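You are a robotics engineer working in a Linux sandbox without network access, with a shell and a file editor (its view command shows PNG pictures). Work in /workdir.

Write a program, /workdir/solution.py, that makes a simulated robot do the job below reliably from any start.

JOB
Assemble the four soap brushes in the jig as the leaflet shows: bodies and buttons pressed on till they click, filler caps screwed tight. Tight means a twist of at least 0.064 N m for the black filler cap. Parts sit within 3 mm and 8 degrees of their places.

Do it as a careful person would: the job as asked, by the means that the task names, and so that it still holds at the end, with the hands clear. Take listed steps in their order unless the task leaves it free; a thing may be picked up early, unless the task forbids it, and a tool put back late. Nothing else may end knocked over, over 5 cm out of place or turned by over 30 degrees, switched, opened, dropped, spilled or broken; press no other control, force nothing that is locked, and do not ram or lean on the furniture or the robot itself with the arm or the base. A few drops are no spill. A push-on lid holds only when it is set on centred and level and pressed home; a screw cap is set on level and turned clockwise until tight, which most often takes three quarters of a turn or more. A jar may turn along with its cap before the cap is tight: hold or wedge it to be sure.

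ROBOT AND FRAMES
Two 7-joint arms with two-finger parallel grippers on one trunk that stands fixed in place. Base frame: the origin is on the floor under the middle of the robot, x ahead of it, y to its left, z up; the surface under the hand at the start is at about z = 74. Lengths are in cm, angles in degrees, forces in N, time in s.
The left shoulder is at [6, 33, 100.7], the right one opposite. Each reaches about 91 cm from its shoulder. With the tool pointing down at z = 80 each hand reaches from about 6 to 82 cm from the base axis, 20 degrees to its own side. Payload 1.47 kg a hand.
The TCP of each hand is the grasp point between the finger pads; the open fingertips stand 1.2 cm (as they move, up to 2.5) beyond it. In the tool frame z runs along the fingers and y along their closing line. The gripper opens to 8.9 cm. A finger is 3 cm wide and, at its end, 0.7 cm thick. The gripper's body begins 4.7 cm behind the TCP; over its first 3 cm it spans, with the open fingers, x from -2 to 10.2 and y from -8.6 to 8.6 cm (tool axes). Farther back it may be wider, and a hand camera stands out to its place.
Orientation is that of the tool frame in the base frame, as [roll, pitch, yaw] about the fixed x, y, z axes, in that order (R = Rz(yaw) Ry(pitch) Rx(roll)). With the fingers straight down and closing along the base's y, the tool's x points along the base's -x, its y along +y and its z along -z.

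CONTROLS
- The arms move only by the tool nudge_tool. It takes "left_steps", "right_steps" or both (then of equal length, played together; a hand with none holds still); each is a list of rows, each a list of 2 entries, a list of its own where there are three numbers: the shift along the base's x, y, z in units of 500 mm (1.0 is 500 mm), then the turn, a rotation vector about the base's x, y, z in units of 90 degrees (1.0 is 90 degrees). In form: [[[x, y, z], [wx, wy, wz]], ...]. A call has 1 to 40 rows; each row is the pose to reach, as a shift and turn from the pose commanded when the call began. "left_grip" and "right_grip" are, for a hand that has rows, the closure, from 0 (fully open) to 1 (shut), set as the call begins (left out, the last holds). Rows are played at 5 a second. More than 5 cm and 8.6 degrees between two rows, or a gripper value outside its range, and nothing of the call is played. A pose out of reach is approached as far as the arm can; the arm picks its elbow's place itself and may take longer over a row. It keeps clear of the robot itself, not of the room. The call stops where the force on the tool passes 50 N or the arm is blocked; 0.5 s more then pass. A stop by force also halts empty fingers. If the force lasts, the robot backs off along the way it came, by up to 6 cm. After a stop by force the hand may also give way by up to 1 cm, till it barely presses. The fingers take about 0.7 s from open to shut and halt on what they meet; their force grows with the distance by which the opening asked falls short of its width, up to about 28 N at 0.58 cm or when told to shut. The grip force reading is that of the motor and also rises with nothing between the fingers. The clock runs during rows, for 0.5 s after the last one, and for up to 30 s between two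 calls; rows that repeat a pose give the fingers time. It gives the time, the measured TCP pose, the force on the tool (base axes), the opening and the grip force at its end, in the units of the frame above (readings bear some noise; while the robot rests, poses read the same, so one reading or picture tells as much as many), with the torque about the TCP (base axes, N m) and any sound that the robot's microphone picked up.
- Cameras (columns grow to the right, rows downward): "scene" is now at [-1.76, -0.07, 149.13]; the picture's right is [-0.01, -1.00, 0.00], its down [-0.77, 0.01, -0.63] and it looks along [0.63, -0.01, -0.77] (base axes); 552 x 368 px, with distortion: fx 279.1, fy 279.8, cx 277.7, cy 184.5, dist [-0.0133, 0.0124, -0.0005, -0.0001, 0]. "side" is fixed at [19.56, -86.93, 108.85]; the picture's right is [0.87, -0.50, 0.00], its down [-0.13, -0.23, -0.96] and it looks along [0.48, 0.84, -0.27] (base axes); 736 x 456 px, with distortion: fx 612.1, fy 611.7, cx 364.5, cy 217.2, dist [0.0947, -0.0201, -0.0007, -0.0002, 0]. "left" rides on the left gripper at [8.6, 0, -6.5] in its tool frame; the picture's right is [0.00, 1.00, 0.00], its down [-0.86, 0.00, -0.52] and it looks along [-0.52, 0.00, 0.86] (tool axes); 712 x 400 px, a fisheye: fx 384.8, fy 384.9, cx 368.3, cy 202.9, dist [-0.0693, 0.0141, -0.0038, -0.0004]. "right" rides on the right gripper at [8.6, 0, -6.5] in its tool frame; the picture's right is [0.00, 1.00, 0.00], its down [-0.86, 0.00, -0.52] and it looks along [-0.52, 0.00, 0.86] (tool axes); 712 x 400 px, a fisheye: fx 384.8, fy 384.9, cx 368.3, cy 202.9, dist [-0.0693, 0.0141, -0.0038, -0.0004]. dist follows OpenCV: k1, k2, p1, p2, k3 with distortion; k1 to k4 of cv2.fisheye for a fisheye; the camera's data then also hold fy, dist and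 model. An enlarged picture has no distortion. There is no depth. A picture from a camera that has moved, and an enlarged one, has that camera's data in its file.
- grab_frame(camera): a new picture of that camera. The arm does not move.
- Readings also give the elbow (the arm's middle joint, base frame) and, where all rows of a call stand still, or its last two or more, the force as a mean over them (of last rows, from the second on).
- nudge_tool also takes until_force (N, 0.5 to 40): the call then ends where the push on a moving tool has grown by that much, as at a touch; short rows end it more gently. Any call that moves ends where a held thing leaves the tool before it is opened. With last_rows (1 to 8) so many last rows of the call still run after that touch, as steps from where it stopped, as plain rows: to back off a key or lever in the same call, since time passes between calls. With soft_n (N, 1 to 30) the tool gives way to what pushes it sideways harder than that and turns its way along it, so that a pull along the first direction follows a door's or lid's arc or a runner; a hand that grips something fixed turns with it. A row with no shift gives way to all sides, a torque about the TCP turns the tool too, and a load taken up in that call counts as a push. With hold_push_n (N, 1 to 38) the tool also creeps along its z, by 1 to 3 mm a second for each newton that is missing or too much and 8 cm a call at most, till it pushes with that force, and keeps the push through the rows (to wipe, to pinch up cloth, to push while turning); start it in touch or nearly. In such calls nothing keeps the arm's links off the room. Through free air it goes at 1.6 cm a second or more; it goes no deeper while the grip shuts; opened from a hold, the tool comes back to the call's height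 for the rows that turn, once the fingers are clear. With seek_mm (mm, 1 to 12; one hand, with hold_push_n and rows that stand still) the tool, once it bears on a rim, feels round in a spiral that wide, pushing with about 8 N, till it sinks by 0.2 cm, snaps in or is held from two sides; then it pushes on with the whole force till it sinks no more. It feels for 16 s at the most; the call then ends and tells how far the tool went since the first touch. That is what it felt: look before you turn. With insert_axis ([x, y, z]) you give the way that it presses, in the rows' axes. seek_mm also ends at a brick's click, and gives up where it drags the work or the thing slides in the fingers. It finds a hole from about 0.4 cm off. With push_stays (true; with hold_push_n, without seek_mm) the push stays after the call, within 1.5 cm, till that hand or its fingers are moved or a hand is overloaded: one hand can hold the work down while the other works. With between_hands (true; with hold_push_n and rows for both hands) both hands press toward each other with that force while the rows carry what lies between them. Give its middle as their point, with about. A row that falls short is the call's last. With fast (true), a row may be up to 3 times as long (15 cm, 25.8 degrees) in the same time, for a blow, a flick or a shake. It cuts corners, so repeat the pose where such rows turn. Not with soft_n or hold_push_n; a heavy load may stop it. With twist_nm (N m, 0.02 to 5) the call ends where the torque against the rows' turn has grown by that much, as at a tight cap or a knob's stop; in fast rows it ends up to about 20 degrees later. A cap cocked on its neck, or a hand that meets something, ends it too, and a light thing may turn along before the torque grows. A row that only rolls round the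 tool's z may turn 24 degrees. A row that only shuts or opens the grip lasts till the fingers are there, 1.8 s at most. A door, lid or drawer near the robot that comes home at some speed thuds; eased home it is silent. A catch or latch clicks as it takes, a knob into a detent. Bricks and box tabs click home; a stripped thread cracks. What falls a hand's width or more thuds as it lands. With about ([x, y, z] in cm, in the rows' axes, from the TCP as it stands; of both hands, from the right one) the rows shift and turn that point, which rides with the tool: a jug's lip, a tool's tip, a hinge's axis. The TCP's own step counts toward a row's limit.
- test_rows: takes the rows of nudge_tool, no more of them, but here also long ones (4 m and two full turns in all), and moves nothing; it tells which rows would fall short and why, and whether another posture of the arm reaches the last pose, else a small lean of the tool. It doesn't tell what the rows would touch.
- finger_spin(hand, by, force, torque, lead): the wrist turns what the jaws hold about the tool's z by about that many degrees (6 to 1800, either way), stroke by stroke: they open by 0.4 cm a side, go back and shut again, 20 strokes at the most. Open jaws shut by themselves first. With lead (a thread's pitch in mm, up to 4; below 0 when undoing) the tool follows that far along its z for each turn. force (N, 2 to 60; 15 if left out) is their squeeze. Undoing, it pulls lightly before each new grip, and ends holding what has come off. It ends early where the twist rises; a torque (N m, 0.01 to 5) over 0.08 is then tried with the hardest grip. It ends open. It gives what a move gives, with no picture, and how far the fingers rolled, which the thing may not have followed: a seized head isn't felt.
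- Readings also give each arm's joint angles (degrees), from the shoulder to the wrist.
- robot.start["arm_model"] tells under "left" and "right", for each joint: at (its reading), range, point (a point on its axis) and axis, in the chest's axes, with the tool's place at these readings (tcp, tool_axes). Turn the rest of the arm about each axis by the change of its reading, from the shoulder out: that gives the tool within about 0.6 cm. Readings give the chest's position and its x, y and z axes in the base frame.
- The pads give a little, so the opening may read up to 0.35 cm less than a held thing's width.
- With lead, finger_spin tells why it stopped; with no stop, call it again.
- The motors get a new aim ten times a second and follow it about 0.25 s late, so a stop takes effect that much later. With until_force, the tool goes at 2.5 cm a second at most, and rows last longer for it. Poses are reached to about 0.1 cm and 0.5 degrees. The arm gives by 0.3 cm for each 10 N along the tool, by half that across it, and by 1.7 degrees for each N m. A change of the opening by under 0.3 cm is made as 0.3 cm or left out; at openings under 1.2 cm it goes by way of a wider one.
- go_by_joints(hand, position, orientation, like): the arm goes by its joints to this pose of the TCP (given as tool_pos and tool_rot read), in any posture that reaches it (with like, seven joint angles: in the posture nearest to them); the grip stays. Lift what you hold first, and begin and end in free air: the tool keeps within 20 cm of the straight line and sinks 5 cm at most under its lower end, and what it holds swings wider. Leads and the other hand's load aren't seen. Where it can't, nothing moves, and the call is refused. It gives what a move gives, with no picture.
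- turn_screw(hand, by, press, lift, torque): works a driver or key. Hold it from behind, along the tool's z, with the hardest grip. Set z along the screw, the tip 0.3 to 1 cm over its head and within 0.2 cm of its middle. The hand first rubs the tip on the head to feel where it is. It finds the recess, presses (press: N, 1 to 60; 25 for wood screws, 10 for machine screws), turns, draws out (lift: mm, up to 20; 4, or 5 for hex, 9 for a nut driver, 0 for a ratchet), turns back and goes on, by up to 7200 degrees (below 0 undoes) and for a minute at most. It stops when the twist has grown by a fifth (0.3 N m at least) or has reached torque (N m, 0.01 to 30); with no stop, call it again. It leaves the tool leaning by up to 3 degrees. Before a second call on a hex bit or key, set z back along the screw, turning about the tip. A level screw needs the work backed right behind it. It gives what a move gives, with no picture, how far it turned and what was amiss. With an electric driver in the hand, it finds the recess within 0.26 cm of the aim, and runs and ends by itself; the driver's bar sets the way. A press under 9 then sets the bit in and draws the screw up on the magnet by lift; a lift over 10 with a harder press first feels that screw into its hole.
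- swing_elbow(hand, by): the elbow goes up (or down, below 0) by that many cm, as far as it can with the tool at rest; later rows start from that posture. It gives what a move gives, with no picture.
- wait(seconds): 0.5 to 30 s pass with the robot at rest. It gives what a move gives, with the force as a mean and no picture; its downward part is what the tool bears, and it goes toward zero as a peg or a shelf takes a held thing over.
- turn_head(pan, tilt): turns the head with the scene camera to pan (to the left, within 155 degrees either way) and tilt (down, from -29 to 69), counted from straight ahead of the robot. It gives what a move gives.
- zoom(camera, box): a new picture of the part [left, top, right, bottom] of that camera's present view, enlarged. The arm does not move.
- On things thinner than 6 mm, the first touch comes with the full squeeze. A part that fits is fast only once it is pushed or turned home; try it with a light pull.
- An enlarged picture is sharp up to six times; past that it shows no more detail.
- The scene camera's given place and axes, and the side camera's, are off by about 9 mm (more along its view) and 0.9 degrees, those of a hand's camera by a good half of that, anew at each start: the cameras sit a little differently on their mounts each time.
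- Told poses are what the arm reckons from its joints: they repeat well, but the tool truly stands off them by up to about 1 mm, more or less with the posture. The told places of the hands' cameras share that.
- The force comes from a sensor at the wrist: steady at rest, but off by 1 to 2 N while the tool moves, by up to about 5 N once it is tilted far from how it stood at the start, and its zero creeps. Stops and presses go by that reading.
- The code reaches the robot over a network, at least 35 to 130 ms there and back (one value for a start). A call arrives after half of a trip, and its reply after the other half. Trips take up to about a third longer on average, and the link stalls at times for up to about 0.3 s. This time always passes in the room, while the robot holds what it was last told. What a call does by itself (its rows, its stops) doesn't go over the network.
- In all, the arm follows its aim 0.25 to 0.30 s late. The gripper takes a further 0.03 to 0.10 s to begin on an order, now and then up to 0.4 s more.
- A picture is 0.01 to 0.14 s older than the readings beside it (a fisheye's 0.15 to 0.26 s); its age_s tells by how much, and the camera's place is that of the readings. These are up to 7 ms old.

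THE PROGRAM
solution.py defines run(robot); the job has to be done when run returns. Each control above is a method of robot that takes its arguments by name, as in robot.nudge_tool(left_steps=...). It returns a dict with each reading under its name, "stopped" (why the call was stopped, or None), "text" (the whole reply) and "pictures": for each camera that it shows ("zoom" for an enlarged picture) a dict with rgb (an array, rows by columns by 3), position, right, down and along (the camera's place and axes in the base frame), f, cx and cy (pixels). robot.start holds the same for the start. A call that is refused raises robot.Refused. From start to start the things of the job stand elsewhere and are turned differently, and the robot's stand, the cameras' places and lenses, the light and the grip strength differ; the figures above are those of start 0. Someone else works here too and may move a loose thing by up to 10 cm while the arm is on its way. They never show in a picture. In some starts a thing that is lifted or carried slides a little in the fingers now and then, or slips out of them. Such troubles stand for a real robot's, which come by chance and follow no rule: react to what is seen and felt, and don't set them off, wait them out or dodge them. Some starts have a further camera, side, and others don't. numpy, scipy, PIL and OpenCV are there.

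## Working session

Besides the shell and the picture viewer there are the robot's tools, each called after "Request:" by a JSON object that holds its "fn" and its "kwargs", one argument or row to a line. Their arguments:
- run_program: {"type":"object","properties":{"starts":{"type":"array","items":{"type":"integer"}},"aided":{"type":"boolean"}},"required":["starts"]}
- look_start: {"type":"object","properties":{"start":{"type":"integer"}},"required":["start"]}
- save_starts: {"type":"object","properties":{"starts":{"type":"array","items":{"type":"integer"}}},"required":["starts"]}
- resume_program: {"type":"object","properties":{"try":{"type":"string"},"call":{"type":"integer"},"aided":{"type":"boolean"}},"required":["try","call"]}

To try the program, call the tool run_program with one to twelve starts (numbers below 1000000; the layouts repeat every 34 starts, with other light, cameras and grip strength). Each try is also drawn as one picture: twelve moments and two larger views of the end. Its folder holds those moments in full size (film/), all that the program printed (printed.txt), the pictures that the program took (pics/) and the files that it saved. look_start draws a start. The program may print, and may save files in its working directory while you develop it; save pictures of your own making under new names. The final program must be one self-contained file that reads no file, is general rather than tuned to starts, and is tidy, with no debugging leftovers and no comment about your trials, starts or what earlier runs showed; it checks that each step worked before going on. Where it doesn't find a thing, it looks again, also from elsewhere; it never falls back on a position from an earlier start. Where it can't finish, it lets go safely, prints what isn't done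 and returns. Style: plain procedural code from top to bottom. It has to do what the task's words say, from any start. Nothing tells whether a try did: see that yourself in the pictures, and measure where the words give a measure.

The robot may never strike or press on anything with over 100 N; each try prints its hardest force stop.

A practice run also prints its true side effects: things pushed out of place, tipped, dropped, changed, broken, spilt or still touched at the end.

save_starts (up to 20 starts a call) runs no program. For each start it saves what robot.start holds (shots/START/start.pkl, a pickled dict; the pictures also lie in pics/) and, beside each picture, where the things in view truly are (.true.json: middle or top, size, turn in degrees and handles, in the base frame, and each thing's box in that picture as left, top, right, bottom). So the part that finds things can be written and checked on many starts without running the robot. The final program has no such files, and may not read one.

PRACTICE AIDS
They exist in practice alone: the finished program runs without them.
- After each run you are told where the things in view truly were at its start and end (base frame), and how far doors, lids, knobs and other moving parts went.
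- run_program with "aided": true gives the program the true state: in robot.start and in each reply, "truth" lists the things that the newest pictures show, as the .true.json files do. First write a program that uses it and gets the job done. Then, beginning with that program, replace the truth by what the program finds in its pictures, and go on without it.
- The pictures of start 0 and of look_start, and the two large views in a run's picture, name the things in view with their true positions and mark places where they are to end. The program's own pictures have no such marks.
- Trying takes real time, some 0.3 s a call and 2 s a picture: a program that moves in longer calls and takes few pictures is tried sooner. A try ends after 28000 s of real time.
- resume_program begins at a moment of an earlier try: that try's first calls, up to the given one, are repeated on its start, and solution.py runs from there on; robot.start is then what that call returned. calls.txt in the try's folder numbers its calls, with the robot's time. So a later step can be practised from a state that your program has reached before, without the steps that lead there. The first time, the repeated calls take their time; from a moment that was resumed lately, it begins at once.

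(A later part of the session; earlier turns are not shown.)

Request:
{"fn": "run_program", "kwargs": {
  "starts": [0,2,3,4,5,7,9,11,12,15,17,21],
  "aided": true
}}

```text
start 0: the program ran to its end; ended at 3685 s after 2174 calls; force stops 0; side effects: none; picture: runs/021_start0/film.png
truly, at the start (base frame, cm): green bristle pad middle [73.7, -34.1, 76.2], turned -24.0 degrees; pump plunger middle [50.6, -16.6, 75.2], turned 159.0 degrees; blue bristle pad middle [78.1, -19.2, 76.2], turned 55.0 degrees; pump plunger middle [45.1, -34.1, 75.2], turned 147.0 degrees; pink bristle pad middle [77.1, -44.0, 75.8], turned -80.0 degrees; pump plunger middle [66.7, -21.4, 76.1], turned -47.0 degrees; yellow bristle pad middle [73.5, -25.8, 76.2], turned -90.0 degrees; pump plunger middle [51.1, -38.7, 75.2], turned 87.0 degrees; green brush body middle [56.2, 31.4, 76.3], turned 92.0 degrees; orange button middle [53.5, -21.0, 74.6], turned -102.0 degrees; black filler cap middle [58.0, -20.0, 75.6], turned -90.0 degrees; blue brush body middle [66.3, 18.7, 76.3], turned -90.0 degrees; orange button middle [63.7, -30.6, 75.5], turned -78.0 degrees; black filler cap middle [45.6, -24.2, 74.7], turned -16.0 degrees; pink brush body middle [66.3, 36.7, 76.3], turned -90.0 degrees; orange button middle [63.4, -22.3, 75.5], turned 5.0 degrees
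truly, at the end (base frame, cm): green bristle pad middle [61.3, 9.7, 77.4], turned -90.0 degrees; pump plunger middle [50.6, -16.6, 75.2], turned 159.0 degrees; blue bristle pad middle [68.9, -5.3, 77.4], turned 0.0 degrees; pump plunger middle [45.1, -34.1, 75.2], turned 147.0 degrees; pink bristle pad middle [61.3, -3.5, 77.5], turned -90.0 degrees; pump plunger middle [66.9, -21.3, 76.1], turned -47.0 degrees; yellow bristle pad middle [61.2, -10.4, 77.4], turned -90.0 degrees; pump plunger middle [51.1, -38.7, 75.2], turned 87.0 degrees; green brush body middle [66.7, 9.6, 79.6], turned -90.0 degrees; orange button middle [53.5, -21.0, 74.6], turned -102.0 degrees; black filler cap middle [58.2, -19.9, 75.6], turned -90.0 degrees; blue brush body middle [66.5, 18.8, 76.3], turned -90.0 degrees; orange button middle [63.9, -30.5, 75.5], turned -78.0 degrees; black filler cap middle [45.6, -24.2, 74.7], turned -16.0 degrees; pink brush body middle [66.7, -3.4, 79.9], turned -91.0 degrees; orange button middle [63.6, -22.2, 75.5], turned 5.0 degrees
Not done: the blue brush, from its pad on.
Not done: the pink brush, from its body on.

start 2: the program ran to its end; ended at 931 s after 478 calls; force stops 0; side effects: none; picture: runs/021_start2/film.png
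truly, at the start (base frame, cm): green bristle pad middle [75.7, -34.4, 76.2], turned 162.0 degrees; pump plunger middle [63.6, -33.8, 76.1], turned -139.0 degrees; blue bristle pad middle [82.2, 6.4, 75.3], turned -45.0 degrees; pump plunger middle [70.3, -17.7, 76.1], turned -66.0 degrees; pink bristle pad middle [79.9, -25.9, 75.8], turned -27.0 degrees; pump plunger middle [59.1, -17.2, 76.1], turned 147.0 degrees; yellow bristle pad middle [79.5, -43.3, 75.8], turned -179.0 degrees; pump plunger middle [58.3, -41.8, 76.1], turned 155.0 degrees; green brush body middle [66.3, 30.7, 76.3], turned -90.0 degrees; orange button middle [38.2, -26.9, 74.6], turned -180.0 degrees; black filler cap middle [44.5, -19.3, 74.7], turned 90.0 degrees; blue brush body middle [66.3, 18.7, 76.3], turned -90.0 degrees; orange button middle [52.6, -17.3, 74.6], turned -105.0 degrees; black filler cap middle [62.5, -21.8, 75.6], turned -60.0 degrees; pink brush body middle [59.0, 40.2, 76.3], turned 98.0 degrees; orange button middle [62.4, -27.2, 75.5], turned 91.0 degrees
truly, at the end (base frame, cm): green bristle pad middle [61.1, 9.5, 77.4], turned 90.0 degrees; pump plunger middle [63.6, -33.8, 76.1], turned -139.0 degrees; blue bristle pad middle [61.1, 2.8, 77.4], turned -90.0 degrees; pump plunger middle [70.3, -17.7, 76.1], turned -66.0 degrees; pink bristle pad middle [61.2, -3.9, 77.4], turned 90.0 degrees; pump plunger middle [58.1, -19.6, 75.5], turned 173.0 degrees; yellow bristle pad middle [61.1, -10.5, 77.4], turned 90.0 degrees; pump plunger middle [58.3, -41.8, 76.1], turned 155.0 degrees; green brush body middle [64.1, 15.2, 76.8], turned -88.0 degrees; orange button middle [38.2, -26.9, 74.6], turned -180.0 degrees; black filler cap middle [44.5, -19.3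, 74.7], turned 90.0 degrees; blue brush body middle [66.4, 18.7, 76.3], turned -90.0 degrees; orange button middle [52.6, -17.3, 74.6], turned -105.0 degrees; black filler cap middle [62.5, -21.8, 75.6], turned -60.0 degrees; pink brush body middle [66.5, -3.9, 79.6], turned -90.0 degrees; orange button middle [62.4, -27.2, 75.5], turned 91.0 degrees
Not done: the green brush, from its body on.
Not done: the blue brush, from its body on.

start 3: the program ran to its end; ended at 1830 s after 788 calls; force stops 0; side effects: none; picture: runs/021_start3/film.png
truly, at the start (base frame, cm): green bristle pad middle [76.8, -28.8, 75.8], turned -102.0 degrees; pump plunger middle [58.0, 0.0, 75.2], turned 21.0 degrees; blue bristle pad middle [87.9, -4.9, 75.3], turned -46.0 degrees; pump plunger middle [73.6, -13.2, 76.1], turned 119.0 degrees; pink bristle pad middle [77.5, -15.6, 76.2], turned 3.0 degrees; pump plunger middle [50.7, 1.0, 75.2], turned -15.0 degrees; yellow bristle pad middle [84.9, -21.5, 75.8], turned -94.0 degrees; pump plunger middle [67.4, -25.3, 76.1], turned -90.0 degrees; green brush body middle [71.3, 45.7, 76.3], turned -90.0 degrees; orange button middle [67.8, -5.0, 75.5], turned -90.0 degrees; black filler cap middle [58.9, -3.8, 75.2], turned -1.0 degrees; blue brush body middle [71.3, 33.7, 76.3], turned -90.0 degrees; orange button middle [68.9, -12.0, 75.5], turned 26.0 degrees; black filler cap middle [54.2, -7.4, 74.7], turned 35.0 degrees; pink brush body middle [71.3, 51.7, 76.3], turned -90.0 degrees; orange button middle [58.3, -12.8, 74.6], turned 90.0 degrees
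truly, at the end (base frame, cm): green bristle pad middle [66.1, 24.5, 77.4], turned -91.0 degrees; pump plunger middle [55.4, -6.3, 74.6], turned 41.0 degrees; blue bristle pad middle [66.2, 18.0, 77.4], turned -90.0 degrees; pump plunger middle [73.6, -13.2, 76.1], turned 119.0 degrees; pink bristle pad middle [66.2, 11.1, 77.4], turned 90.0 degrees; pump plunger middle [48.6, 0.8, 74.6], turned -113.0 degrees; yellow bristle pad middle [66.1, 4.5, 77.4], turned -89.0 degrees; pump plunger middle [67.4, -25.3, 76.1], turned -90.0 degrees; green brush body middle [69.1, 30.4, 76.8], turned -87.0 degrees; orange button middle [67.8, -5.0, 75.5], turned -90.0 degrees; black filler cap middle [58.9, -3.8, 75.2], turned -1.0 degrees; blue brush body middle [71.3, 33.9, 76.3], turned -89.0 degrees; orange button middle [68.9, -12.0, 75.5], turned 26.0 degrees; black filler cap middle [54.2, -7.5, 74.7], turned 36.0 degrees; pink brush body middle [71.5, 11.1, 79.6], turned -90.0 degrees; orange button middle [58.3, -12.8, 74.6], turned 90.0 degrees
Not done: the green brush, from its body on.
Not done: the blue brush, from its body on.

start 4: the program ran to its end; ended at 2098 s after 787 calls; force stops 0; side effects: none; picture: runs/021_start4/film.png
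truly, at the start (base frame, cm): green bristle pad middle [68.5, -16.6, 76.2], turned -90.0 degrees; pump plunger middle [62.5, -5.0, 76.1], turned -90.0 degrees; blue bristle pad middle [77.3, 8.9, 75.3], turned 149.0 degrees; pump plunger middle [59.5, -4.2, 76.1], turned 133.0 degrees; pink bristle pad middle [67.8, -24.4, 76.2], turned 152.0 degrees; pump plunger middle [47.6, -0.8, 75.2], turned -71.0 degrees; yellow bristle pad middle [68.5, -10.8, 76.2], turned -90.0 degrees; pump plunger middle [63.9, -30.9, 75.2], turned 180.0 degrees; green brush body middle [61.3, 45.7, 76.3], turned -90.0 degrees; orange button middle [58.2, -11.5, 75.5], turned 139.0 degrees; black filler cap middle [53.0, -5.0, 75.6], turned -90.0 degrees; blue brush body middle [61.3, 33.7, 76.3], turned -90.0 degrees; orange button middle [48.9, -16.4, 75.1], turned 54.0 degrees; black filler cap middle [42.9, -11.9, 74.7], turned 179.0 degrees; pink brush body middle [61.3, 51.7, 76.3], turned -90.0 degrees; orange button middle [49.0, -7.8, 75.2], turned -76.0 degrees
truly, at the end (base frame, cm): green bristle pad middle [56.1, 24.5, 77.4], turned -90.0 degrees; pump plunger middle [62.5, -5.0, 76.1], turned -90.0 degrees; blue bristle pad middle [56.2, 17.6, 77.4], turned 90.0 degrees; pump plunger middle [59.5, -4.2, 76.1], turned 133.0 degrees; pink bristle pad middle [56.2, 11.3, 77.4], turned 89.0 degrees; pump plunger middle [56.2, 11.3, 79.9], turned -63.0 degrees; yellow bristle pad middle [42.3, -1.7, 75.3], turned 1.0 degrees; pump plunger middle [63.9, -30.9, 75.2], turned 180.0 degrees; green brush body middle [59.0, 30.2, 76.8], turned -88.0 degrees; orange button middle [56.2, 11.3, 80.9], turned 142.0 degrees; black filler cap middle [67.4, 11.1, 81.0], turned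 -57.0 degrees; blue brush body middle [61.4, 33.7, 76.3], turned -90.0 degrees; orange button middle [48.8, -16.4, 75.1], turned 54.0 degrees; black filler cap middle [42.9, -11.9, 74.7], turned 179.0 degrees; pink brush body middle [61.5, 11.2, 79.6], turned -91.0 degrees; orange button middle [49.0, -7.8, 75.2], turned -76.0 degrees
Not done: the yellow brush, from its pad on.
Not done: the green brush, from its body on.
Not done: the blue brush, from its body on.

start 5: the program ran to its end; ended at 2027 s after 837 calls; force stops 0; side effects: none; picture: runs/021_start5/film.png
truly, at the start (base frame, cm): green bristle pad middle [73.5, -26.6, 76.2], turned -90.0 degrees; pump plunger middle [67.3, -23.6, 76.1], turned -152.0 degrees; blue bristle pad middle [76.6, -13.3, 76.2], turned 87.0 degrees; pump plunger middle [65.1, -18.4, 76.1], turned -67.0 degrees; pink bristle pad middle [76.8, -33.1, 76.2], turned -143.0 degrees; pump plunger middle [67.5, -26.6, 76.1], turned -90.0 degrees; yellow bristle pad middle [73.5, -20.8, 76.2], turned -90.0 degrees; pump plunger middle [64.3, -39.0, 75.2], turned 129.0 degrees; green brush body middle [66.3, 35.7, 76.3], turned -90.0 degrees; orange button middle [63.0, -13.1, 75.5], turned 46.0 degrees; black filler cap middle [55.1, -15.1, 75.6], turned -148.0 degrees; blue brush body middle [66.3, 23.7, 76.3], turned -90.0 degrees; orange button middle [61.8, -27.1, 75.5], turned 109.0 degrees; black filler cap middle [62.7, -22.6, 75.6], turned 22.0 degrees; pink brush body middle [57.9, 44.9, 76.3], turned 90.0 degrees; orange button middle [48.3, -21.5, 74.6], turned -72.0 degrees
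truly, at the end (base frame, cm): green bristle pad middle [61.1, 14.6, 77.4], turned -91.0 degrees; pump plunger middle [67.3, -23.6, 76.1], turned -152.0 degrees; blue bristle pad middle [61.1, 7.7, 77.4], turned 90.0 degrees; pump plunger middle [65.1, -18.4, 76.1], turned -67.0 degrees; pink bristle pad middle [61.0, 1.4, 77.4], turned -91.0 degrees; pump plunger middle [67.5, -26.6, 76.1], turned -90.0 degrees; yellow bristle pad middle [60.4, -12.6, 76.4], turned 64.0 degrees; pump plunger middle [61.0, 1.4, 79.9], turned 146.0 degrees; green brush body middle [64.0, 20.3, 76.8], turned -88.0 degrees; orange button middle [63.0, -13.1, 75.5], turned 46.0 degrees; black filler cap middle [72.2, 1.2, 81.0], turned -97.0 degrees; blue brush body middle [66.3, 23.7, 76.3], turned -90.0 degrees; orange button middle [61.8, -27.1, 75.5], turned 109.0 degrees; black filler cap middle [62.7, -22.6, 75.6], turned 22.0 degrees; pink brush body middle [66.4, 1.3, 79.6], turned -91.0 degrees; orange button middle [61.0, 1.4, 80.9], turned -62.0 degrees
Not done: the yellow brush, from its pad on.
Not done: the green brush, from its body on.
Not done: the blue brush, from its body on.

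start 7: the program ran to its end; ended at 1213 s after 604 calls; force stops 0; side effects: none; picture: runs/021_start7/film.png
truly, at the start (base frame, cm): green bristle pad middle [79.7, -33.3, 75.7], turned -44.0 degrees; pump plunger middle [70.0, -7.9, 76.1], turned 43.0 degrees; blue bristle pad middle [82.0, 5.1, 75.3], turned -108.0 degrees; pump plunger middle [63.6, -23.9, 76.1], turned -177.0 degrees; pink bristle pad middle [75.5, -23.2, 76.2], turned 26.0 degrees; pump plunger middle [70.1, -11.5, 76.1], turned 172.0 degrees; yellow bristle pad middle [73.2, -16.8, 76.2], turned -173.0 degrees; pump plunger middle [54.1, -32.0, 75.2], turned -109.0 degrees; green brush body middle [66.3, 40.7, 76.3], turned -90.0 degrees; orange button middle [56.2, -11.5, 75.5], turned -1.0 degrees; black filler cap middle [52.8, -7.3, 74.7], turned -114.0 degrees; blue brush body middle [62.9, 28.8, 76.3], turned 99.0 degrees; orange button middle [62.8, -15.8, 75.5], turned -90.0 degrees; black filler cap middle [58.1, -20.1, 75.6], turned 15.0 degrees; pink brush body middle [61.7, 47.2, 76.3], turned -99.0 degrees; orange button middle [51.0, -12.7, 74.6], turned -126.0 degrees
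truly, at the end (base frame, cm): green bristle pad middle [61.0, 19.5, 77.4], turned 90.0 degrees; pump plunger middle [63.6, -8.1, 75.5], turned 92.0 degrees; blue bristle pad middle [60.9, 12.7, 77.4], turned 90.0 degrees; pump plunger middle [63.6, -23.9, 76.1], turned -177.0 degrees; pink bristle pad middle [61.2, 6.1, 77.4], turned 90.0 degrees; pump plunger middle [70.1, -11.5, 76.1], turned 172.0 degrees; yellow bristle pad middle [61.2, -0.3, 77.4], turned 90.0 degrees; pump plunger middle [54.1, -32.0, 75.2], turned -109.0 degrees; green brush body middle [64.0, 25.3, 76.9], turned -86.0 degrees; orange button middle [56.2, -11.5, 75.5], turned -1.0 degrees; black filler cap middle [52.8, -7.3, 74.7], turned -114.0 degrees; blue brush body middle [62.9, 29.2, 76.3], turned 95.0 degrees; orange button middle [62.8, -15.8, 75.5], turned -90.0 degrees; black filler cap middle [58.1, -20.1, 75.6], turned 15.0 degrees; pink brush body middle [66.5, 6.1, 79.6], turned -90.0 degrees; orange button middle [51.0, -12.7, 74.6], turned -126.0 degrees
Not done: the green brush, from its body on.
Not done: the blue brush, from its body on.

start 9: the program ran to its end; ended at 872 s after 479 calls; force stops 0; side effects: none; picture: runs/021_start9/film.png
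truly, at the start (base frame, cm): green bristle pad middle [68.5, -31.6, 76.2], turned -90.0 degrees; pump plunger middle [61.7, -33.6, 76.1], turned 101.0 degrees; blue bristle pad middle [76.1, 4.6, 75.3], turned 55.0 degrees; pump plunger middle [48.9, -34.8, 75.2], turned -9.0 degrees; pink bristle pad middle [67.3, -36.3, 76.2], turned 85.0 degrees; pump plunger middle [62.3, -17.3, 76.1], turned -152.0 degrees; yellow bristle pad middle [68.5, -25.8, 76.2], turned -90.0 degrees; pump plunger middle [45.2, -39.1, 75.2], turned -81.0 degrees; green brush body middle [65.5, 30.8, 76.3], turned -92.0 degrees; orange button middle [57.8, -20.0, 75.5], turned -90.0 degrees; black filler cap middle [56.2, -24.9, 75.6], turned -145.0 degrees; blue brush body middle [61.3, 18.7, 76.3], turned -90.0 degrees; orange button middle [51.2, -25.8, 75.5], turned -35.0 degrees; black filler cap middle [40.5, -21.4, 74.7], turned 80.0 degrees; pink brush body middle [61.3, 36.7, 76.3], turned -90.0 degrees; orange button middle [56.9, -30.2, 75.5], turned -66.0 degrees
truly, at the end (base frame, cm): green bristle pad middle [56.0, 9.4, 77.4], turned -90.0 degrees; pump plunger middle [61.7, -33.6, 76.1], turned 101.0 degrees; blue bristle pad middle [56.1, 2.9, 77.4], turned -89.0 degrees; pump plunger middle [48.9, -34.8, 75.2], turned -9.0 degrees; pink bristle pad middle [56.2, -3.8, 77.4], turned 90.0 degrees; pump plunger middle [62.3, -17.3, 76.1], turned -152.0 degrees; yellow bristle pad middle [56.2, -10.5, 77.4], turned 90.0 degrees; pump plunger middle [45.2, -39.1, 75.2], turned -81.0 degrees; green brush body middle [59.2, 15.2, 76.6], turned -91.0 degrees; orange button middle [57.8, -20.0, 75.5], turned -90.0 degrees; black filler cap middle [56.2, -24.9, 75.6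], turned -145.0 degrees; blue brush body middle [61.4, 18.8, 76.3], turned -90.0 degrees; orange button middle [51.2, -25.8, 75.5], turned -35.0 degrees; black filler cap middle [40.5, -21.4, 74.7], turned 80.0 degrees; pink brush body middle [61.5, -3.7, 79.6], turned -90.0 degrees; orange button middle [56.9, -30.2, 75.5], turned -66.0 degrees
Not done: the green brush, from its body on.
Not done: the blue brush, from its body on.

start 11: the program ran to its end; ended at 1020 s after 502 calls; force stops 0; side effects: none; picture: runs/021_start11/film.png
truly, at the start (base frame, cm): green bristle pad middle [75.2, -26.8, 76.2], turned 3.0 degrees; pump plunger middle [62.8, -28.7, 76.1], turned 69.0 degrees; blue bristle pad middle [80.6, -6.0, 75.8], turned -99.0 degrees; pump plunger middle [58.4, -30.1, 76.1], turned -85.0 degrees; pink bristle pad middle [79.6, -34.0, 75.9], turned -99.0 degrees; pump plunger middle [65.0, -22.4, 76.1], turned -2.0 degrees; yellow bristle pad middle [76.3, -20.3, 76.2], turned 9.0 degrees; pump plunger middle [42.5, -34.2, 75.2], turned -161.0 degrees; green brush body middle [66.3, 35.7, 76.3], turned -90.0 degrees; orange button middle [41.3, -17.1, 74.6], turned -6.0 degrees; black filler cap middle [55.4, -16.0, 75.6], turned 153.0 degrees; blue brush body middle [66.3, 23.7, 76.3], turned -90.0 degrees; orange button middle [62.7, -13.7, 75.5], turned 18.0 degrees; black filler cap middle [59.8, -20.9, 75.6], turned 125.0 degrees; pink brush body middle [66.3, 41.7, 76.3], turned -90.0 degrees; orange button middle [58.8, -26.6, 75.5], turned 105.0 degrees
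truly, at the end (base frame, cm): green bristle pad middle [61.0, 14.6, 77.4], turned -90.0 degrees; pump plunger middle [62.8, -28.7, 76.1], turned 69.0 degrees; blue bristle pad middle [61.0, 7.9, 77.4], turned -90.0 degrees; pump plunger middle [58.4, -30.1, 76.1], turned -85.0 degrees; pink bristle pad middle [61.2, 1.2, 77.4], turned -89.0 degrees; pump plunger middle [65.0, -22.4, 76.1], turned -2.0 degrees; yellow bristle pad middle [61.1, -5.3, 77.4], turned 90.0 degrees; pump plunger middle [42.5, -34.2, 75.2], turned -161.0 degrees; green brush body middle [64.1, 20.3, 76.9], turned -87.0 degrees; orange button middle [41.3, -17.1, 74.6], turned -6.0 degrees; black filler cap middle [55.4, -16.0, 75.6], turned 153.0 degrees; blue brush body middle [66.3, 23.7, 76.3], turned -90.0 degrees; orange button middle [62.7, -13.8, 75.5], turned 19.0 degrees; black filler cap middle [63.5, -19.7, 75.6], turned 122.0 degrees; pink brush body middle [66.5, 1.3, 79.6], turned -90.0 degrees; orange button middle [58.8, -26.6, 75.5], turned 105.0 degrees
Not done: the green brush, from its body on.
Not done: the blue brush, from its body on.

start 12: the program ran to its end; ended at 1140 s after 542 calls; force stops 0; side effects: none; picture: runs/021_start12/film.png
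truly, at the start (base frame, cm): green bristle pad middle [84.6, -28.6, 75.8], turned 34.0 degrees; pump plunger middle [64.5, -20.0, 76.1], turned -148.0 degrees; blue bristle pad middle [86.8, -2.3, 75.3], turned 63.0 degrees; pump plunger middle [69.5, -6.1, 76.1], turned -35.0 degrees; pink bristle pad middle [76.8, -25.9, 76.2], turned 95.0 degrees; pump plunger middle [72.9, -13.9, 76.1], turned 47.0 degrees; yellow bristle pad middle [83.1, -20.0, 76.2], turned -25.0 degrees; pump plunger middle [55.8, -31.7, 75.2], turned -34.0 degrees; green brush body middle [71.3, 45.7, 76.3], turned -90.0 degrees; orange button middle [44.5, -13.9, 74.6], turned 33.0 degrees; black filler cap middle [61.6, -9.4, 75.6], turned 138.0 degrees; blue brush body middle [71.3, 33.7, 76.3], turned -90.0 degrees; orange button middle [68.2, -15.6, 75.5], turned -139.0 degrees; black filler cap middle [49.7, -3.2, 74.7], turned -20.0 degrees; pink brush body middle [71.3, 51.7, 76.3], turned -90.0 degrees; orange button middle [58.4, -15.2, 74.6], turned -73.0 degrees
truly, at the end (base frame, cm): green bristle pad middle [66.1, 24.6, 77.4], turned 90.0 degrees; pump plunger middle [64.5, -20.0, 76.1], turned -148.0 degrees; blue bristle pad middle [65.9, 17.7, 77.4], turned 90.0 degrees; pump plunger middle [69.5, -6.1, 76.1], turned -35.0 degrees; pink bristle pad middle [66.2, 11.4, 77.4], turned 90.0 degrees; pump plunger middle [72.9, -13.9, 76.1], turned 47.0 degrees; yellow bristle pad middle [66.0, 4.6, 77.4], turned -90.0 degrees; pump plunger middle [55.8, -31.7, 75.2], turned -34.0 degrees; green brush body middle [69.0, 30.3, 76.8], turned -88.0 degrees; orange button middle [44.5, -13.9, 74.6], turned 33.0 degrees; black filler cap middle [61.6, -9.4, 75.6], turned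 138.0 degrees; blue brush body middle [71.3, 33.8, 76.3], turned -89.0 degrees; orange button middle [68.2, -15.6, 75.5], turned -139.0 degrees; black filler cap middle [49.7, -3.2, 74.7], turned -20.0 degrees; pink brush body middle [71.5, 11.3, 79.6], turned -91.0 degrees; orange button middle [58.4, -15.2, 74.6], turned -73.0 degrees
Not done: the green brush, from its body on.
Not done: the blue brush, from its body on.

start 15: the program ran to its end; ended at 904 s after 467 calls; force stops 0; side effects: none; picture: runs/021_start15/film.png
truly, at the start (base frame, cm): green bristle pad middle [73.5, -31.6, 76.2], turned -90.0 degrees; pump plunger middle [55.2, -36.1, 76.1], turned 35.0 degrees; blue bristle pad middle [81.1, -18.7, 75.3], turned -154.0 degrees; pump plunger middle [64.1, -18.5, 76.1], turned -88.0 degrees; pink bristle pad middle [77.5, -37.6, 76.2], turned -54.0 degrees; pump plunger middle [65.5, -33.7, 76.1], turned -125.0 degrees; yellow bristle pad middle [73.5, -25.8, 76.2], turned -90.0 degrees; pump plunger middle [64.8, -38.9, 76.1], turned 112.0 degrees; green brush body middle [66.3, 30.7, 76.3], turned -90.0 degrees; orange button middle [46.4, -21.8, 74.6], turned -27.0 degrees; black filler cap middle [60.0, -18.0, 75.6], turned 123.0 degrees; blue brush body middle [66.3, 18.7, 76.3], turned -90.0 degrees; orange button middle [47.1, -28.2, 74.6], turned -44.0 degrees; black filler cap middle [61.1, -24.6, 75.6], turned -25.0 degrees; pink brush body middle [61.7, 38.7, 76.3], turned -79.0 degrees; orange button middle [52.4, -21.3, 74.6], turned 47.0 degrees
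truly, at the end (base frame, cm): green bristle pad middle [61.1, 9.3, 77.4], turned -88.0 degrees; pump plunger middle [55.2, -36.1, 76.1], turned 35.0 degrees; blue bristle pad middle [61.0, 2.9, 77.4], turned -90.0 degrees; pump plunger middle [64.1, -18.5, 76.1], turned -88.0 degrees; pink bristle pad middle [61.1, -3.7, 77.4], turned -90.0 degrees; pump plunger middle [65.5, -33.7, 76.1], turned -125.0 degrees; yellow bristle pad middle [61.2, -10.3, 77.4], turned -90.0 degrees; pump plunger middle [64.8, -38.9, 76.1], turned 112.0 degrees; green brush body middle [64.0, 15.4, 76.8], turned -90.0 degrees; orange button middle [46.4, -21.8, 74.6], turned -27.0 degrees; black filler cap middle [60.0, -18.0, 75.6], turned 123.0 degrees; blue brush body middle [66.4, 18.8, 76.3], turned -91.0 degrees; orange button middle [47.1, -28.2, 74.6], turned -44.0 degrees; black filler cap middle [61.1, -24.6, 75.6], turned -25.0 degrees; pink brush body middle [63.1, 13.4, 78.4], turned 102.0 degrees; orange button middle [52.4, -21.3, 74.6], turned 47.0 degrees
Not done: the green brush, from its body on.
Not done: the blue brush, from its body on.
Not done: the pink brush, from its body on.

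start 17: the program ran to its end; ended at 1787 s after 773 calls; force stops 0; side effects: none; picture: runs/021_start17/film.png
truly, at the start (base frame, cm): green bristle pad middle [71.9, -33.4, 76.0], turned 3.0 degrees; pump plunger middle [63.9, -13.0, 76.1], turned 105.0 degrees; blue bristle pad middle [75.7, -4.1, 75.7], turned 155.0 degrees; pump plunger middle [59.3, -20.1, 76.1], turned 68.0 degrees; pink bristle pad middle [68.1, -21.9, 76.2], turned 120.0 degrees; pump plunger middle [39.7, -23.4, 75.2], turned 102.0 degrees; yellow bristle pad middle [74.6, -21.6, 75.8], turned -8.0 degrees; pump plunger middle [54.5, -32.4, 76.1], turned -35.0 degrees; green brush body middle [61.3, 40.7, 76.3], turned -90.0 degrees; orange button middle [58.7, -14.8, 75.5], turned 97.0 degrees; black filler cap middle [50.6, -11.7, 75.6], turned -141.0 degrees; blue brush body middle [61.3, 28.7, 76.3], turned -90.0 degrees; orange button middle [48.9, -20.3, 75.1], turned 172.0 degrees; black filler cap middle [54.6, -19.3, 75.6], turned 166.0 degrees; pink brush body middle [61.3, 46.7, 76.3], turned -90.0 degrees; orange button middle [41.9, -8.1, 74.6], turned -4.0 degrees
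truly, at the end (base frame, cm): green bristle pad middle [56.1, 19.5, 77.4], turned 90.0 degrees; pump plunger middle [63.9, -13.0, 76.1], turned 105.0 degrees; blue bristle pad middle [56.0, 12.8, 77.4], turned -91.0 degrees; pump plunger middle [59.3, -20.1, 76.1], turned 68.0 degrees; pink bristle pad middle [56.2, 6.3, 77.4], turned 89.0 degrees; pump plunger middle [39.7, -23.4, 75.2], turned 102.0 degrees; yellow bristle pad middle [57.3, -9.7, 76.3], turned -99.0 degrees; pump plunger middle [56.2, 6.4, 79.9], turned 9.0 degrees; green brush body middle [58.9, 25.3, 76.8], turned -87.0 degrees; orange button middle [58.7, -14.8, 75.5], turned 97.0 degrees; black filler cap middle [67.4, 6.2, 81.0], turned -86.0 degrees; blue brush body middle [61.4, 28.8, 76.3], turned -89.0 degrees; orange button middle [48.9, -20.2, 75.1], turned 172.0 degrees; black filler cap middle [54.6, -19.3, 75.6], turned 166.0 degrees; pink brush body middle [61.5, 6.3, 79.6], turned -91.0 degrees; orange button middle [56.2, 6.3, 80.9], turned 1.0 degrees
Not done: the yellow brush, from its pad on.
Not done: the green brush, from its body on.
Not done: the blue brush, from its body on.

start 21: the program ran to its end; ended at 1095 s after 556 calls; force stops 0; side effects: none; picture: runs/021_start21/film.png
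truly, at the start (base frame, cm): green bristle pad middle [75.0, -26.4, 75.8], turned 25.0 degrees; pump plunger middle [46.5, -13.9, 74.6], turned 88.0 degrees; blue bristle pad middle [76.3, 3.4, 75.3], turned -166.0 degrees; pump plunger middle [62.5, -25.8, 76.1], turned -90.0 degrees; pink bristle pad middle [73.9, -34.3, 76.0], turned 92.0 degrees; pump plunger middle [46.1, -33.7, 75.2], turned 55.0 degrees; yellow bristle pad middle [67.1, -31.9, 76.2], turned -87.0 degrees; pump plunger middle [59.4, -46.2, 75.2], turned 25.0 degrees; green brush body middle [48.7, 26.5, 76.0], turned -175.0 degrees; orange button middle [48.3, -23.8, 74.6], turned 102.0 degrees; black filler cap middle [37.5, -18.6, 74.7], turned 145.0 degrees; blue brush body middle [61.3, 18.7, 76.3], turned -90.0 degrees; orange button middle [52.6, -24.0, 75.5], turned 66.0 degrees; black filler cap middle [56.9, -21.7, 75.6], turned -173.0 degrees; pink brush body middle [61.3, 36.7, 76.3], turned -90.0 degrees; orange button middle [57.8, -31.6, 75.5], turned -90.0 degrees
truly, at the end (base frame, cm): green bristle pad middle [55.9, 9.6, 77.4], turned 90.0 degrees; pump plunger middle [46.5, -13.9, 74.6], turned 88.0 degrees; blue bristle pad middle [56.2, 2.7, 77.4], turned -90.0 degrees; pump plunger middle [62.5, -25.8, 76.1], turned -90.0 degrees; pink bristle pad middle [56.2, -3.8, 77.4], turned 90.0 degrees; pump plunger middle [46.1, -33.7, 75.2], turned 55.0 degrees; yellow bristle pad middle [56.2, -10.3, 77.4], turned -90.0 degrees; pump plunger middle [59.4, -46.2, 75.2], turned 25.0 degrees; green brush body middle [59.1, 15.2, 76.8], turned -88.0 degrees; orange button middle [48.3, -23.8, 74.6], turned 102.0 degrees; black filler cap middle [37.5, -18.6, 74.7],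 turned 145.0 degrees; blue brush body middle [61.4, 18.7, 76.3], turned -90.0 degrees; orange button middle [52.6, -24.0, 75.5], turned 66.0 degrees; black filler cap middle [56.9, -21.7, 75.6], turned -173.0 degrees; pink brush body middle [61.6, -3.8, 79.6], turned -90.0 degrees; orange button middle [57.8, -31.6, 75.5], turned -90.0 degrees
Not done: the green brush, from its body on.
Not done: the blue brush, from its body on.
```

```bash
cd /workdir; for s in 0 2 3 4 5 7 9 11 12 15 17 21; do echo "=== $s"; grep -E "DROP|PLAN|RESULT.*False|hand over|taker|SET DOWN|LOST|GRIP FAILED|Traceback|Error|END" runs/021_start$s/log.txt | cut -c1-150 | awk 'NR<=60' | sed 's/^ *[0-9.]* //' | grep -v "PLAN.*True" ; done | head -330
```

```text
=== 0
#133 LOST pad [57.62  7.72 82.83] stopped in row 15 (right hand): the held thing left the tool; the commanded pose is now the measured one 0.0
#185 DROP pad [ 1.75 -2.75] height 3.60
#188 LOST pad [62.7  -3.09 83.72] None 0.0
#366 NO PLAN pad 1 0
#530 NO PLAN pad 1 0
#530 RESULT pad 1 False
#569 DROP pad [  0.28 -13.93] height 3.60
#572 LOST pad [ 61.31 -14.35  83.4 ] None 0.0
#614 PLAN body 0 left cost 5.41 False [56.27 31.24 75.87] tool 0.00 point [4.8 0.  1.2] in tool [0.6  0.   1.91]
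#621 SET DOWN [40.2  -0.19 73.98] tilt 0.2 dir -135 yaw 44.8 1.41
#649 DROP body [-4.63  4.31] height 7.00
#652 LOST body [51.35  2.31 86.12] None 0.0
#715 LOST body [59.17 16.06 85.06] stopped in row 8 (left hand): the held thing left the tool; the commanded pose is now the measured one 0.0
#854 SET DOWN [38.84  4.89 73.98] tilt 0.2 dir -96 yaw -14.7 0.74
#1022 SET DOWN [39.36  6.17 74.02] tilt 0.2 dir -46 yaw -29.7 0.80
#1202 SET DOWN [39.35  6.17 74.04] tilt 0.3 dir -28 yaw -29.7 0.89
#1378 SET DOWN [39.36  6.18 74.01] tilt 0.2 dir 13 yaw -29.8 0.78
#1821 SET DOWN [38.84  6.12 74.05] tilt 0.4 dir 6 yaw 15.6 2.05
#2061 RESULT body 2 False
#2105 DROP body [ 3.3  -4.52] height 7.03
#2108 LOST body [58.81 -4.96 86.21] None 0.0
#2124 PLAN body 3 right cost 6.22 False [62.36 -7.29 78.52] tool 46.02 point [10.6  0.   1.2] in tool [0.   0.   1.91]
#2130 SET DOWN [34.87 -5.85 73.98] tilt 0.2 dir 128 yaw 15.0 0.40
#2174 END real 7283 pics 357
=== 2
#155 DROP pad [1.68 4.07] height 3.54
#158 LOST pad [61.63  3.41 83.65] None 0.0
#226 DROP pad [ -0.  -13.9] height 3.60
#229 LOST pad [ 60.99 -14.98  83.63] None 0.0
#257 PLAN pad 3 right cost 9.15 False [ 59.14 -16.54  76.43] tool 30.01 point [0.   0.   1.85] in tool [0.   0.   1.74]
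#264 SET DOWN [48.01 -0.65 74.14] tilt 4.9 dir 92 yaw -0.0 5.08
#318 DROP body [ 3.3  15.36] height 6.96
#321 LOST body [59.5  14.94 86.19] None 0.0
#333 NO PLAN body 0 1
#342 NO PLAN body 0 1
#342 RESULT body 0 False
#342 NO PLAN body 1 1
#351 NO PLAN body 1 1
#351 RESULT body 1 False
#359 DROP body [6.34 6.66] height 7.07
#362 LOST body [66.74  6.04 86.32] None 0.0
#424 DROP body [7.02 4.59] height 6.98
#427 LOST body [64.17  1.27 86.16] None 0.0
#478 END real 1814 pics 124
=== 3
#185 PLAN pad 0 right cost 2.80 False [ 76.78 -28.93  76.25] tool 18.16 point [0.   0.   1.85] in tool [0.   0.   1.91]
#194 SET DOWN [53.01  6.51 73.97] tilt 0.2 dir -6 yaw 30.0 0.19
#251 DROP pad [ 7.92 -7.35] height 3.54
#254 LOST pad [73.07  6.92 83.75] None 0.0
#372 DROP pad [ -3.35 -10.63] height 3.60
#375 LOST pad [61.91  3.9  83.77] None 0.0
#533 PLAN pad 3 left cost 26.75 False [51.56  1.46 75.12] tool 21.70 point [0.   0.   1.85] in tool [0.   0.   2.04]
#539 SET DOWN [49.01  8.35 75.47] tilt 89.9 dir -90 yaw -179.9 22.85
#612 DROP body [ 3.26 15.42] height 7.10
#615 LOST body [63.86 29.98 86.2 ] None 0.0
#631 NO PLAN body 0 1
#640 NO PLAN body 0 1
#640 RESULT body 0 False
#640 NO PLAN body 1 1
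#649 NO PLAN body 1 1
#649 RESULT body 1 False
#656 DROP body [3.48 5.65] height 7.10
#659 LOST body [64.18 20.14 86.27] None 0.0
#671 PLAN body 2 left cost 8.18 False [69.2  20.96 77.73] tool 1.23 point [ 8.   -0.36  1.  ] in tool [0.   0.   1.93]
#677 SET DOWN [43.67 25.84 75.17] tilt 44.0 dir 90 yaw -0.3 5.30
#732 DROP body [ 3.78 -2.  ] height 7.10
#735 LOST body [64.47 12.54 86.2 ] None 0.0
#788 END real 3374 pics 247
=== 4
#161 DROP pad [14.16 -1.3 ] height 3.55
#164 LOST pad [70.18 13.08 83.79] None 0.0
#245 DROP pad [-4.  -9.9] height 3.60
#248 LOST pad [52.03  4.63 83.46] None 0.0
#393 NO PLAN pad 3 0
#536 NO PLAN pad 3 0
#536 RESULT pad 3 False
#548 DROP body [ 3.37 15.34] height 6.95
#551 LOST body [54.1  29.86 86.09] None 0.0
#563 NO PLAN body 0 1
#572 NO PLAN body 0 1
#572 RESULT body 0 False
#572 NO PLAN body 1 1
#581 NO PLAN body 1 1
#581 RESULT body 1 False
#588 DROP body [3.76 9.44] height 6.95
#591 LOST body [54.48 23.98 86.1 ] None 0.0
#787 END real 4213 pics 244
=== 5
#156 DROP pad [-0.97 -0.  ] height 3.60
#159 LOST pad [60.06  4.6  83.72] None 0.0
#225 DROP pad [ -1.5  -12.26] height 3.60
#228 LOST pad [59.56 -7.65 83.43] None 0.0
#366 NO PLAN pad 3 0
#492 NO PLAN pad 3 0
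#492 RESULT pad 3 False
#511 DROP body [ 3.33 15.33] height 7.02
#514 LOST body [59.   19.92 86.18] None 0.0
#533 NO PLAN body 0 1
#549 NO PLAN body 0 1
#549 RESULT body 0 False
#549 NO PLAN body 1 1
#565 NO PLAN body 1 1
#565 RESULT body 1 False
#576 DROP body [7.27 4.93] height 7.02
#579 LOST body [62.95  8.69 86.12] None 0.0
#607 GRIP FAILED
#619 GRIP FAILED
#626 PLAN body 2 right cost 9.22 False [67.69 10.87 79.08] tool 47.41 point [ 4.8  -0.36  1.  ] in tool [0.   0.   1.93]
#635 SET DOWN [39.1  -9.48 75.2 ] tilt 43.9 dir 105 yaw 15.0 5.61
#837 END real 3972 pics 258
=== 7
#212 DROP pad [14.18 -2.59] height 3.61
#215 LOST pad [74.99  7.1  83.79] None 0.0
#298 DROP pad [ -3.32 -10.61] height 3.60
#301 LOST pad [57.87 -1.05 83.48] None 0.0
#356 DROP body [ 3.22 15.32] height 7.01
#359 LOST body [58.96 25.02 86.19] None 0.0
#371 NO PLAN body 0 1
#380 NO PLAN body 0 1
#380 RESULT body 0 False
#380 NO PLAN body 1 1
#389 NO PLAN body 1 1
#389 RESULT body 1 False
#396 DROP body [2.98 5.  ] height 7.01
#399 LOST body [58.79 14.67 86.19] None 0.0
#411 PLAN body 2 left cost 9.63 False [64.08 16.28 78.34] tool 7.56 point [ 4.8  -0.36  1.  ] in tool [-0.9   0.    1.93]
#417 SET DOWN [44.82 -3.78 75.18] tilt 44.2 dir 180 yaw 90.0 6.77
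#433 PLAN body 2 left cost 5.45 False [45.26  1.65 75.43] tool 16.69 point [0.  0.  0.8] in tool [-0.   -0.    1.88]
#442 taker None [-0.13 -3.82  1.4 ] [  -0.3    4.6    9.8  135.9   83.6   68.4 -137.7] [ -53.3   67.6   73.2  136.5   37.6   12.7 -127.7]
#444 hand over None 3.01 [ 1.6 -0.9 -0.4] [-1.7  3.4 -1.8]
#448 SET DOWN [35.04 -7.87 73.98] tilt 0.0 dir 169 yaw 15.0 1.23
#519 DROP body [3.82 5.2 ] height 7.01
#522 LOST body [58.94 14.78 86.29] None 0.0
#534 PLAN body 3 left cost 8.36 False [64.56 16.05 77.84] tool 2.38 point [ 8.   -0.36  1.  ] in tool [0.   0.   1.93]
#540 SET DOWN [38.79 10.23 75.2 ] tilt 44.1 dir 75 yaw -15.1 5.55
#604 END real 2380 pics 153
=== 9
#158 DROP pad [9.8  4.26] height 3.58
#161 LOST pad [65.83  3.86 83.54] None 0.0
#235 DROP pad [ -1.13 -12.58] height 3.60
#238 LOST pad [ 54.89 -13.08  83.46] None 0.0
#296 DROP body [ 3.45 15.31] height 6.98
#299 LOST body [54.62 14.92 86.15] None 0.0
#311 NO PLAN body 0 1
#320 NO PLAN body 0 1
#320 RESULT body 0 False
#320 NO PLAN body 1 1
#329 NO PLAN body 1 1
#329 RESULT body 1 False
#336 DROP body [3.45 3.09] height 6.98
#339 LOST body [54.12  2.71 86.2 ] None 0.0
#398 DROP body [4.02 5.2 ] height 6.98
#401 LOST body [54.62  4.77 86.09] None 0.0
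#413 PLAN body 3 left cost 8.79 False [59.42  6.1  77.76] tool 1.36 point [ 8.   -0.36  1.  ] in tool [0.   0.   1.93]
#419 SET DOWN [33.64  8.23 75.18] tilt 44.0 dir 75 yaw -15.0 5.81
#479 END real 1806 pics 122
=== 11
#199 DROP pad [-1.47  1.8 ] height 3.59
#202 LOST pad [58.83  6.53 83.8 ] None 0.0
#275 DROP pad [  0.02 -13.9 ] height 3.60
#278 LOST pad [61.05 -9.41 83.46] None 0.0
#296 PLAN pad 3 right cost 9.09 False [ 60.6  -11.97  76.45] tool 39.98 point [0.   0.   1.85] in tool [-0.9  -0.    1.74]
#302 SET DOWN [44.13 -3.26 74.09] tilt 5.1 dir -121 yaw -29.8 3.91
#352 DROP body [ 3.33 15.26] height 7.03
#355 LOST body [59.02 19.93 86.17] None 0.0
#367 NO PLAN body 0 1
#376 NO PLAN body 0 1
#376 RESULT body 0 False
#376 NO PLAN body 1 1
#385 NO PLAN body 1 1
#385 RESULT body 1 False
#392 DROP body [3.39 4.  ] height 7.03
#395 LOST body [59.08  8.72 86.18] None 0.0
#407 PLAN body 2 left cost 6.59 False [63.5  10.01 78.86] tool 38.22 point [10.6  0.   1.2] in tool [0.   0.   2.09]
#413 SET DOWN [38.87  9.98 73.96] tilt 0.1 dir 115 yaw -15.1 0.27
#478 DROP body [ 3.56 -0.17] height 7.03
#481 LOST body [59.18  4.49 86.15] None 0.0
#493 NO PLAN body 3 1
#502 NO PLAN body 3 1
#502 RESULT body 3 False
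#502 END real 2112 pics 147
=== 12
#126 PLAN pad 0 right cost 6.07 False [ 84.55 -28.72  76.21] tool 42.75 point [0.   0.   1.85] in tool [-0.6  -0.    1.74]
#132 SET DOWN [52.98  6.52 73.98] tilt 0.1 dir -114 yaw -44.9 2.12
#181 DROP pad [-2.86  2.36] height 3.61
#184 LOST pad [61.83 16.87 83.59] None 0.0
#202 PLAN pad 1 left cost 8.07 False [54.67 18.54 75.79] tool 29.50 point [0.   0.   1.85] in tool [-0.    0.    1.92]
#213 PLAN pad 1 left cost 10.65 False [54.69 18.53 75.8 ] tool 29.40 point [0.   0.   1.85] in tool [0.   0.   1.74]
#219 SET DOWN [52.97  2.52 73.98] tilt 0.2 dir -40 yaw -164.8 4.10
#288 DROP pad [  0.01 -13.9 ] height 3.60
#291 LOST pad [65.99  0.65 83.62] None 0.0
#309 PLAN pad 3 right cost 8.36 False [65.93 -2.85 76.57] tool 29.62 point [0.   0.   1.85] in tool [0.   0.   1.74]
#318 SET DOWN [52.98  6.51 73.99] tilt 0.3 dir 151 yaw -44.7 3.98
#372 DROP body [ 3.27 15.43] height 7.01
#375 LOST body [63.99 29.95 86.15] None 0.0
#387 NO PLAN body 0 1
#396 NO PLAN body 0 1
#396 RESULT body 0 False
#396 NO PLAN body 1 1
#405 NO PLAN body 1 1
#405 RESULT body 1 False
#412 DROP body [3.37 3.68] height 7.01
#415 LOST body [64.03 18.21 86.14] None 0.0
#427 PLAN body 2 left cost 5.53 False [68.56 20.1  78.91] tool 33.91 point [10.6  0.   1.2] in tool [0.6  0.   1.91]
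#433 LOST body [73.38 21.06 82.55] stopped in row 2 (left hand): the held thing left the tool; the commanded pose is now the measured one 1.27
#445 PLAN body 2 left cost 5.59 False [68.63 20.01 78.91] tool 35.35 point [10.6  0.   1.2] in tool [0.6  0.   1.91]
#451 SET DOWN [43.67 26.5  73.99] tilt 0.0 dir -36 yaw 0.2 0.11
#518 DROP body [3.74 2.41] height 7.01
#521 LOST body [64.43 16.88 86.21] None 0.0
#533 NO PLAN body 3 1
#542 NO PLAN body 3 1
#542 RESULT body 3 False
#542 END real 2290 pics 148
=== 15
#158 DROP pad [ 7.6  -7.49] height 3.61
#161 LOST pad [68.76 -7.71 83.69] None 0.0
#173 PLAN pad 1 right cost 15.26 False [68.04 -8.22 77.77] tool 10.22 point [0.   0.   1.85] in tool [ 0.9  -0.    1.92]
#179 SET DOWN [48.07  2.96 74.65] tilt 20.2 dir 90 yaw 0.1 8.89
#255 DROP pad [-4.   -9.89] height 3.60
#258 LOST pad [ 57.09 -10.36  83.43] None 0.0
#276 PLAN pad 3 right cost 6.80 False [43.16 -6.15 75.56] tool 33.93 point [0.   0.   1.85] in tool [ 0.   -0.    1.74]
#282 SET DOWN [48.06 -0.41 74.01] tilt 0.2 dir 19 yaw 0.2 3.57
#335 DROP body [ 3.29 15.37] height 7.00
#338 LOST body [59.08 14.94 86.2 ] None 0.0
#350 NO PLAN body 0 1
#359 NO PLAN body 0 1
#359 RESULT body 0 False
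#359 NO PLAN body 1 1
#368 NO PLAN body 1 1
#368 RESULT body 1 False
#375 DROP body [ 2.64 11.78] height 7.00
#378 LOST body [58.44 11.1  86.18] None 0.0
#390 NO PLAN body 2 1
#399 NO PLAN body 2 1
#399 RESULT body 2 False
#406 DROP body [ 7.2  -0.37] height 7.37
#409 LOST body [67.47 -0.98 86.21] None 0.0
#467 END real 1850 pics 127
=== 17
#181 DROP pad [ 6.31 -5.29] height 3.64
#184 LOST pad [62.66  3.99 83.64] None 0.0
#251 DROP pad [  0.01 -13.9 ] height 3.60
#254 LOST pad [56.07 -4.39 83.68] None 0.0
#390 NO PLAN pad 3 0
#512 NO PLAN pad 3 0
#512 RESULT pad 3 False
#524 DROP body [ 3.34 15.43] height 6.99
#527 LOST body [54.01 24.95 86.16] None 0.0
#539 NO PLAN body 0 1
#548 NO PLAN body 0 1
#548 RESULT body 0 False
#548 NO PLAN body 1 1
#557 NO PLAN body 1 1
#557 RESULT body 1 False
#564 DROP body [3.39 3.21] height 6.99
#567 LOST body [54.08 12.7  86.19] None 0.0
#773 END real 3563 pics 228
=== 21
#195 DROP pad [4.64 0.22] height 3.61
#198 LOST pad [60.75 -0.17 83.64] None 0.0
#216 PLAN pad 1 right cost 27.81 False [64.36  1.34 77.71] tool 4.66 point [0.  0.  0.9] in tool [1.2  0.   2.06]
#222 SET DOWN [42.58 -6.72 75.47] tilt 89.8 dir -75 yaw -165.1 19.91
#298 DROP pad [ -3.71 -10.29] height 3.60
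#301 LOST pad [ 52.25 -10.8   83.44] None 0.0
#367 DROP body [ 3.3  15.39] height 7.03
#370 LOST body [53.85 14.87 86.19] None 0.0
#382 NO PLAN body 0 1
#391 NO PLAN body 0 1
#391 RESULT body 0 False
#391 NO PLAN body 1 1
#400 NO PLAN body 1 1
#400 RESULT body 1 False
#407 DROP body [3.65 8.98] height 7.03
#410 LOST body [54.32  8.55 86.21] None 0.0
#422 PLAN body 2 right cost 6.88 False [58.64  7.29 78.89] tool 38.42 point [10.6  0.   1.2] in tool [0.6  0.   2.09]
#431 SET DOWN [33.93 -5.87 73.98] tilt 0.3 dir 120 yaw 14.9 0.46
#501 DROP body [3.97 6.73] height 7.03
#504 LOST body [54.83  6.24 86.21] None 0.0
#556 END real 2180 pics 141
```

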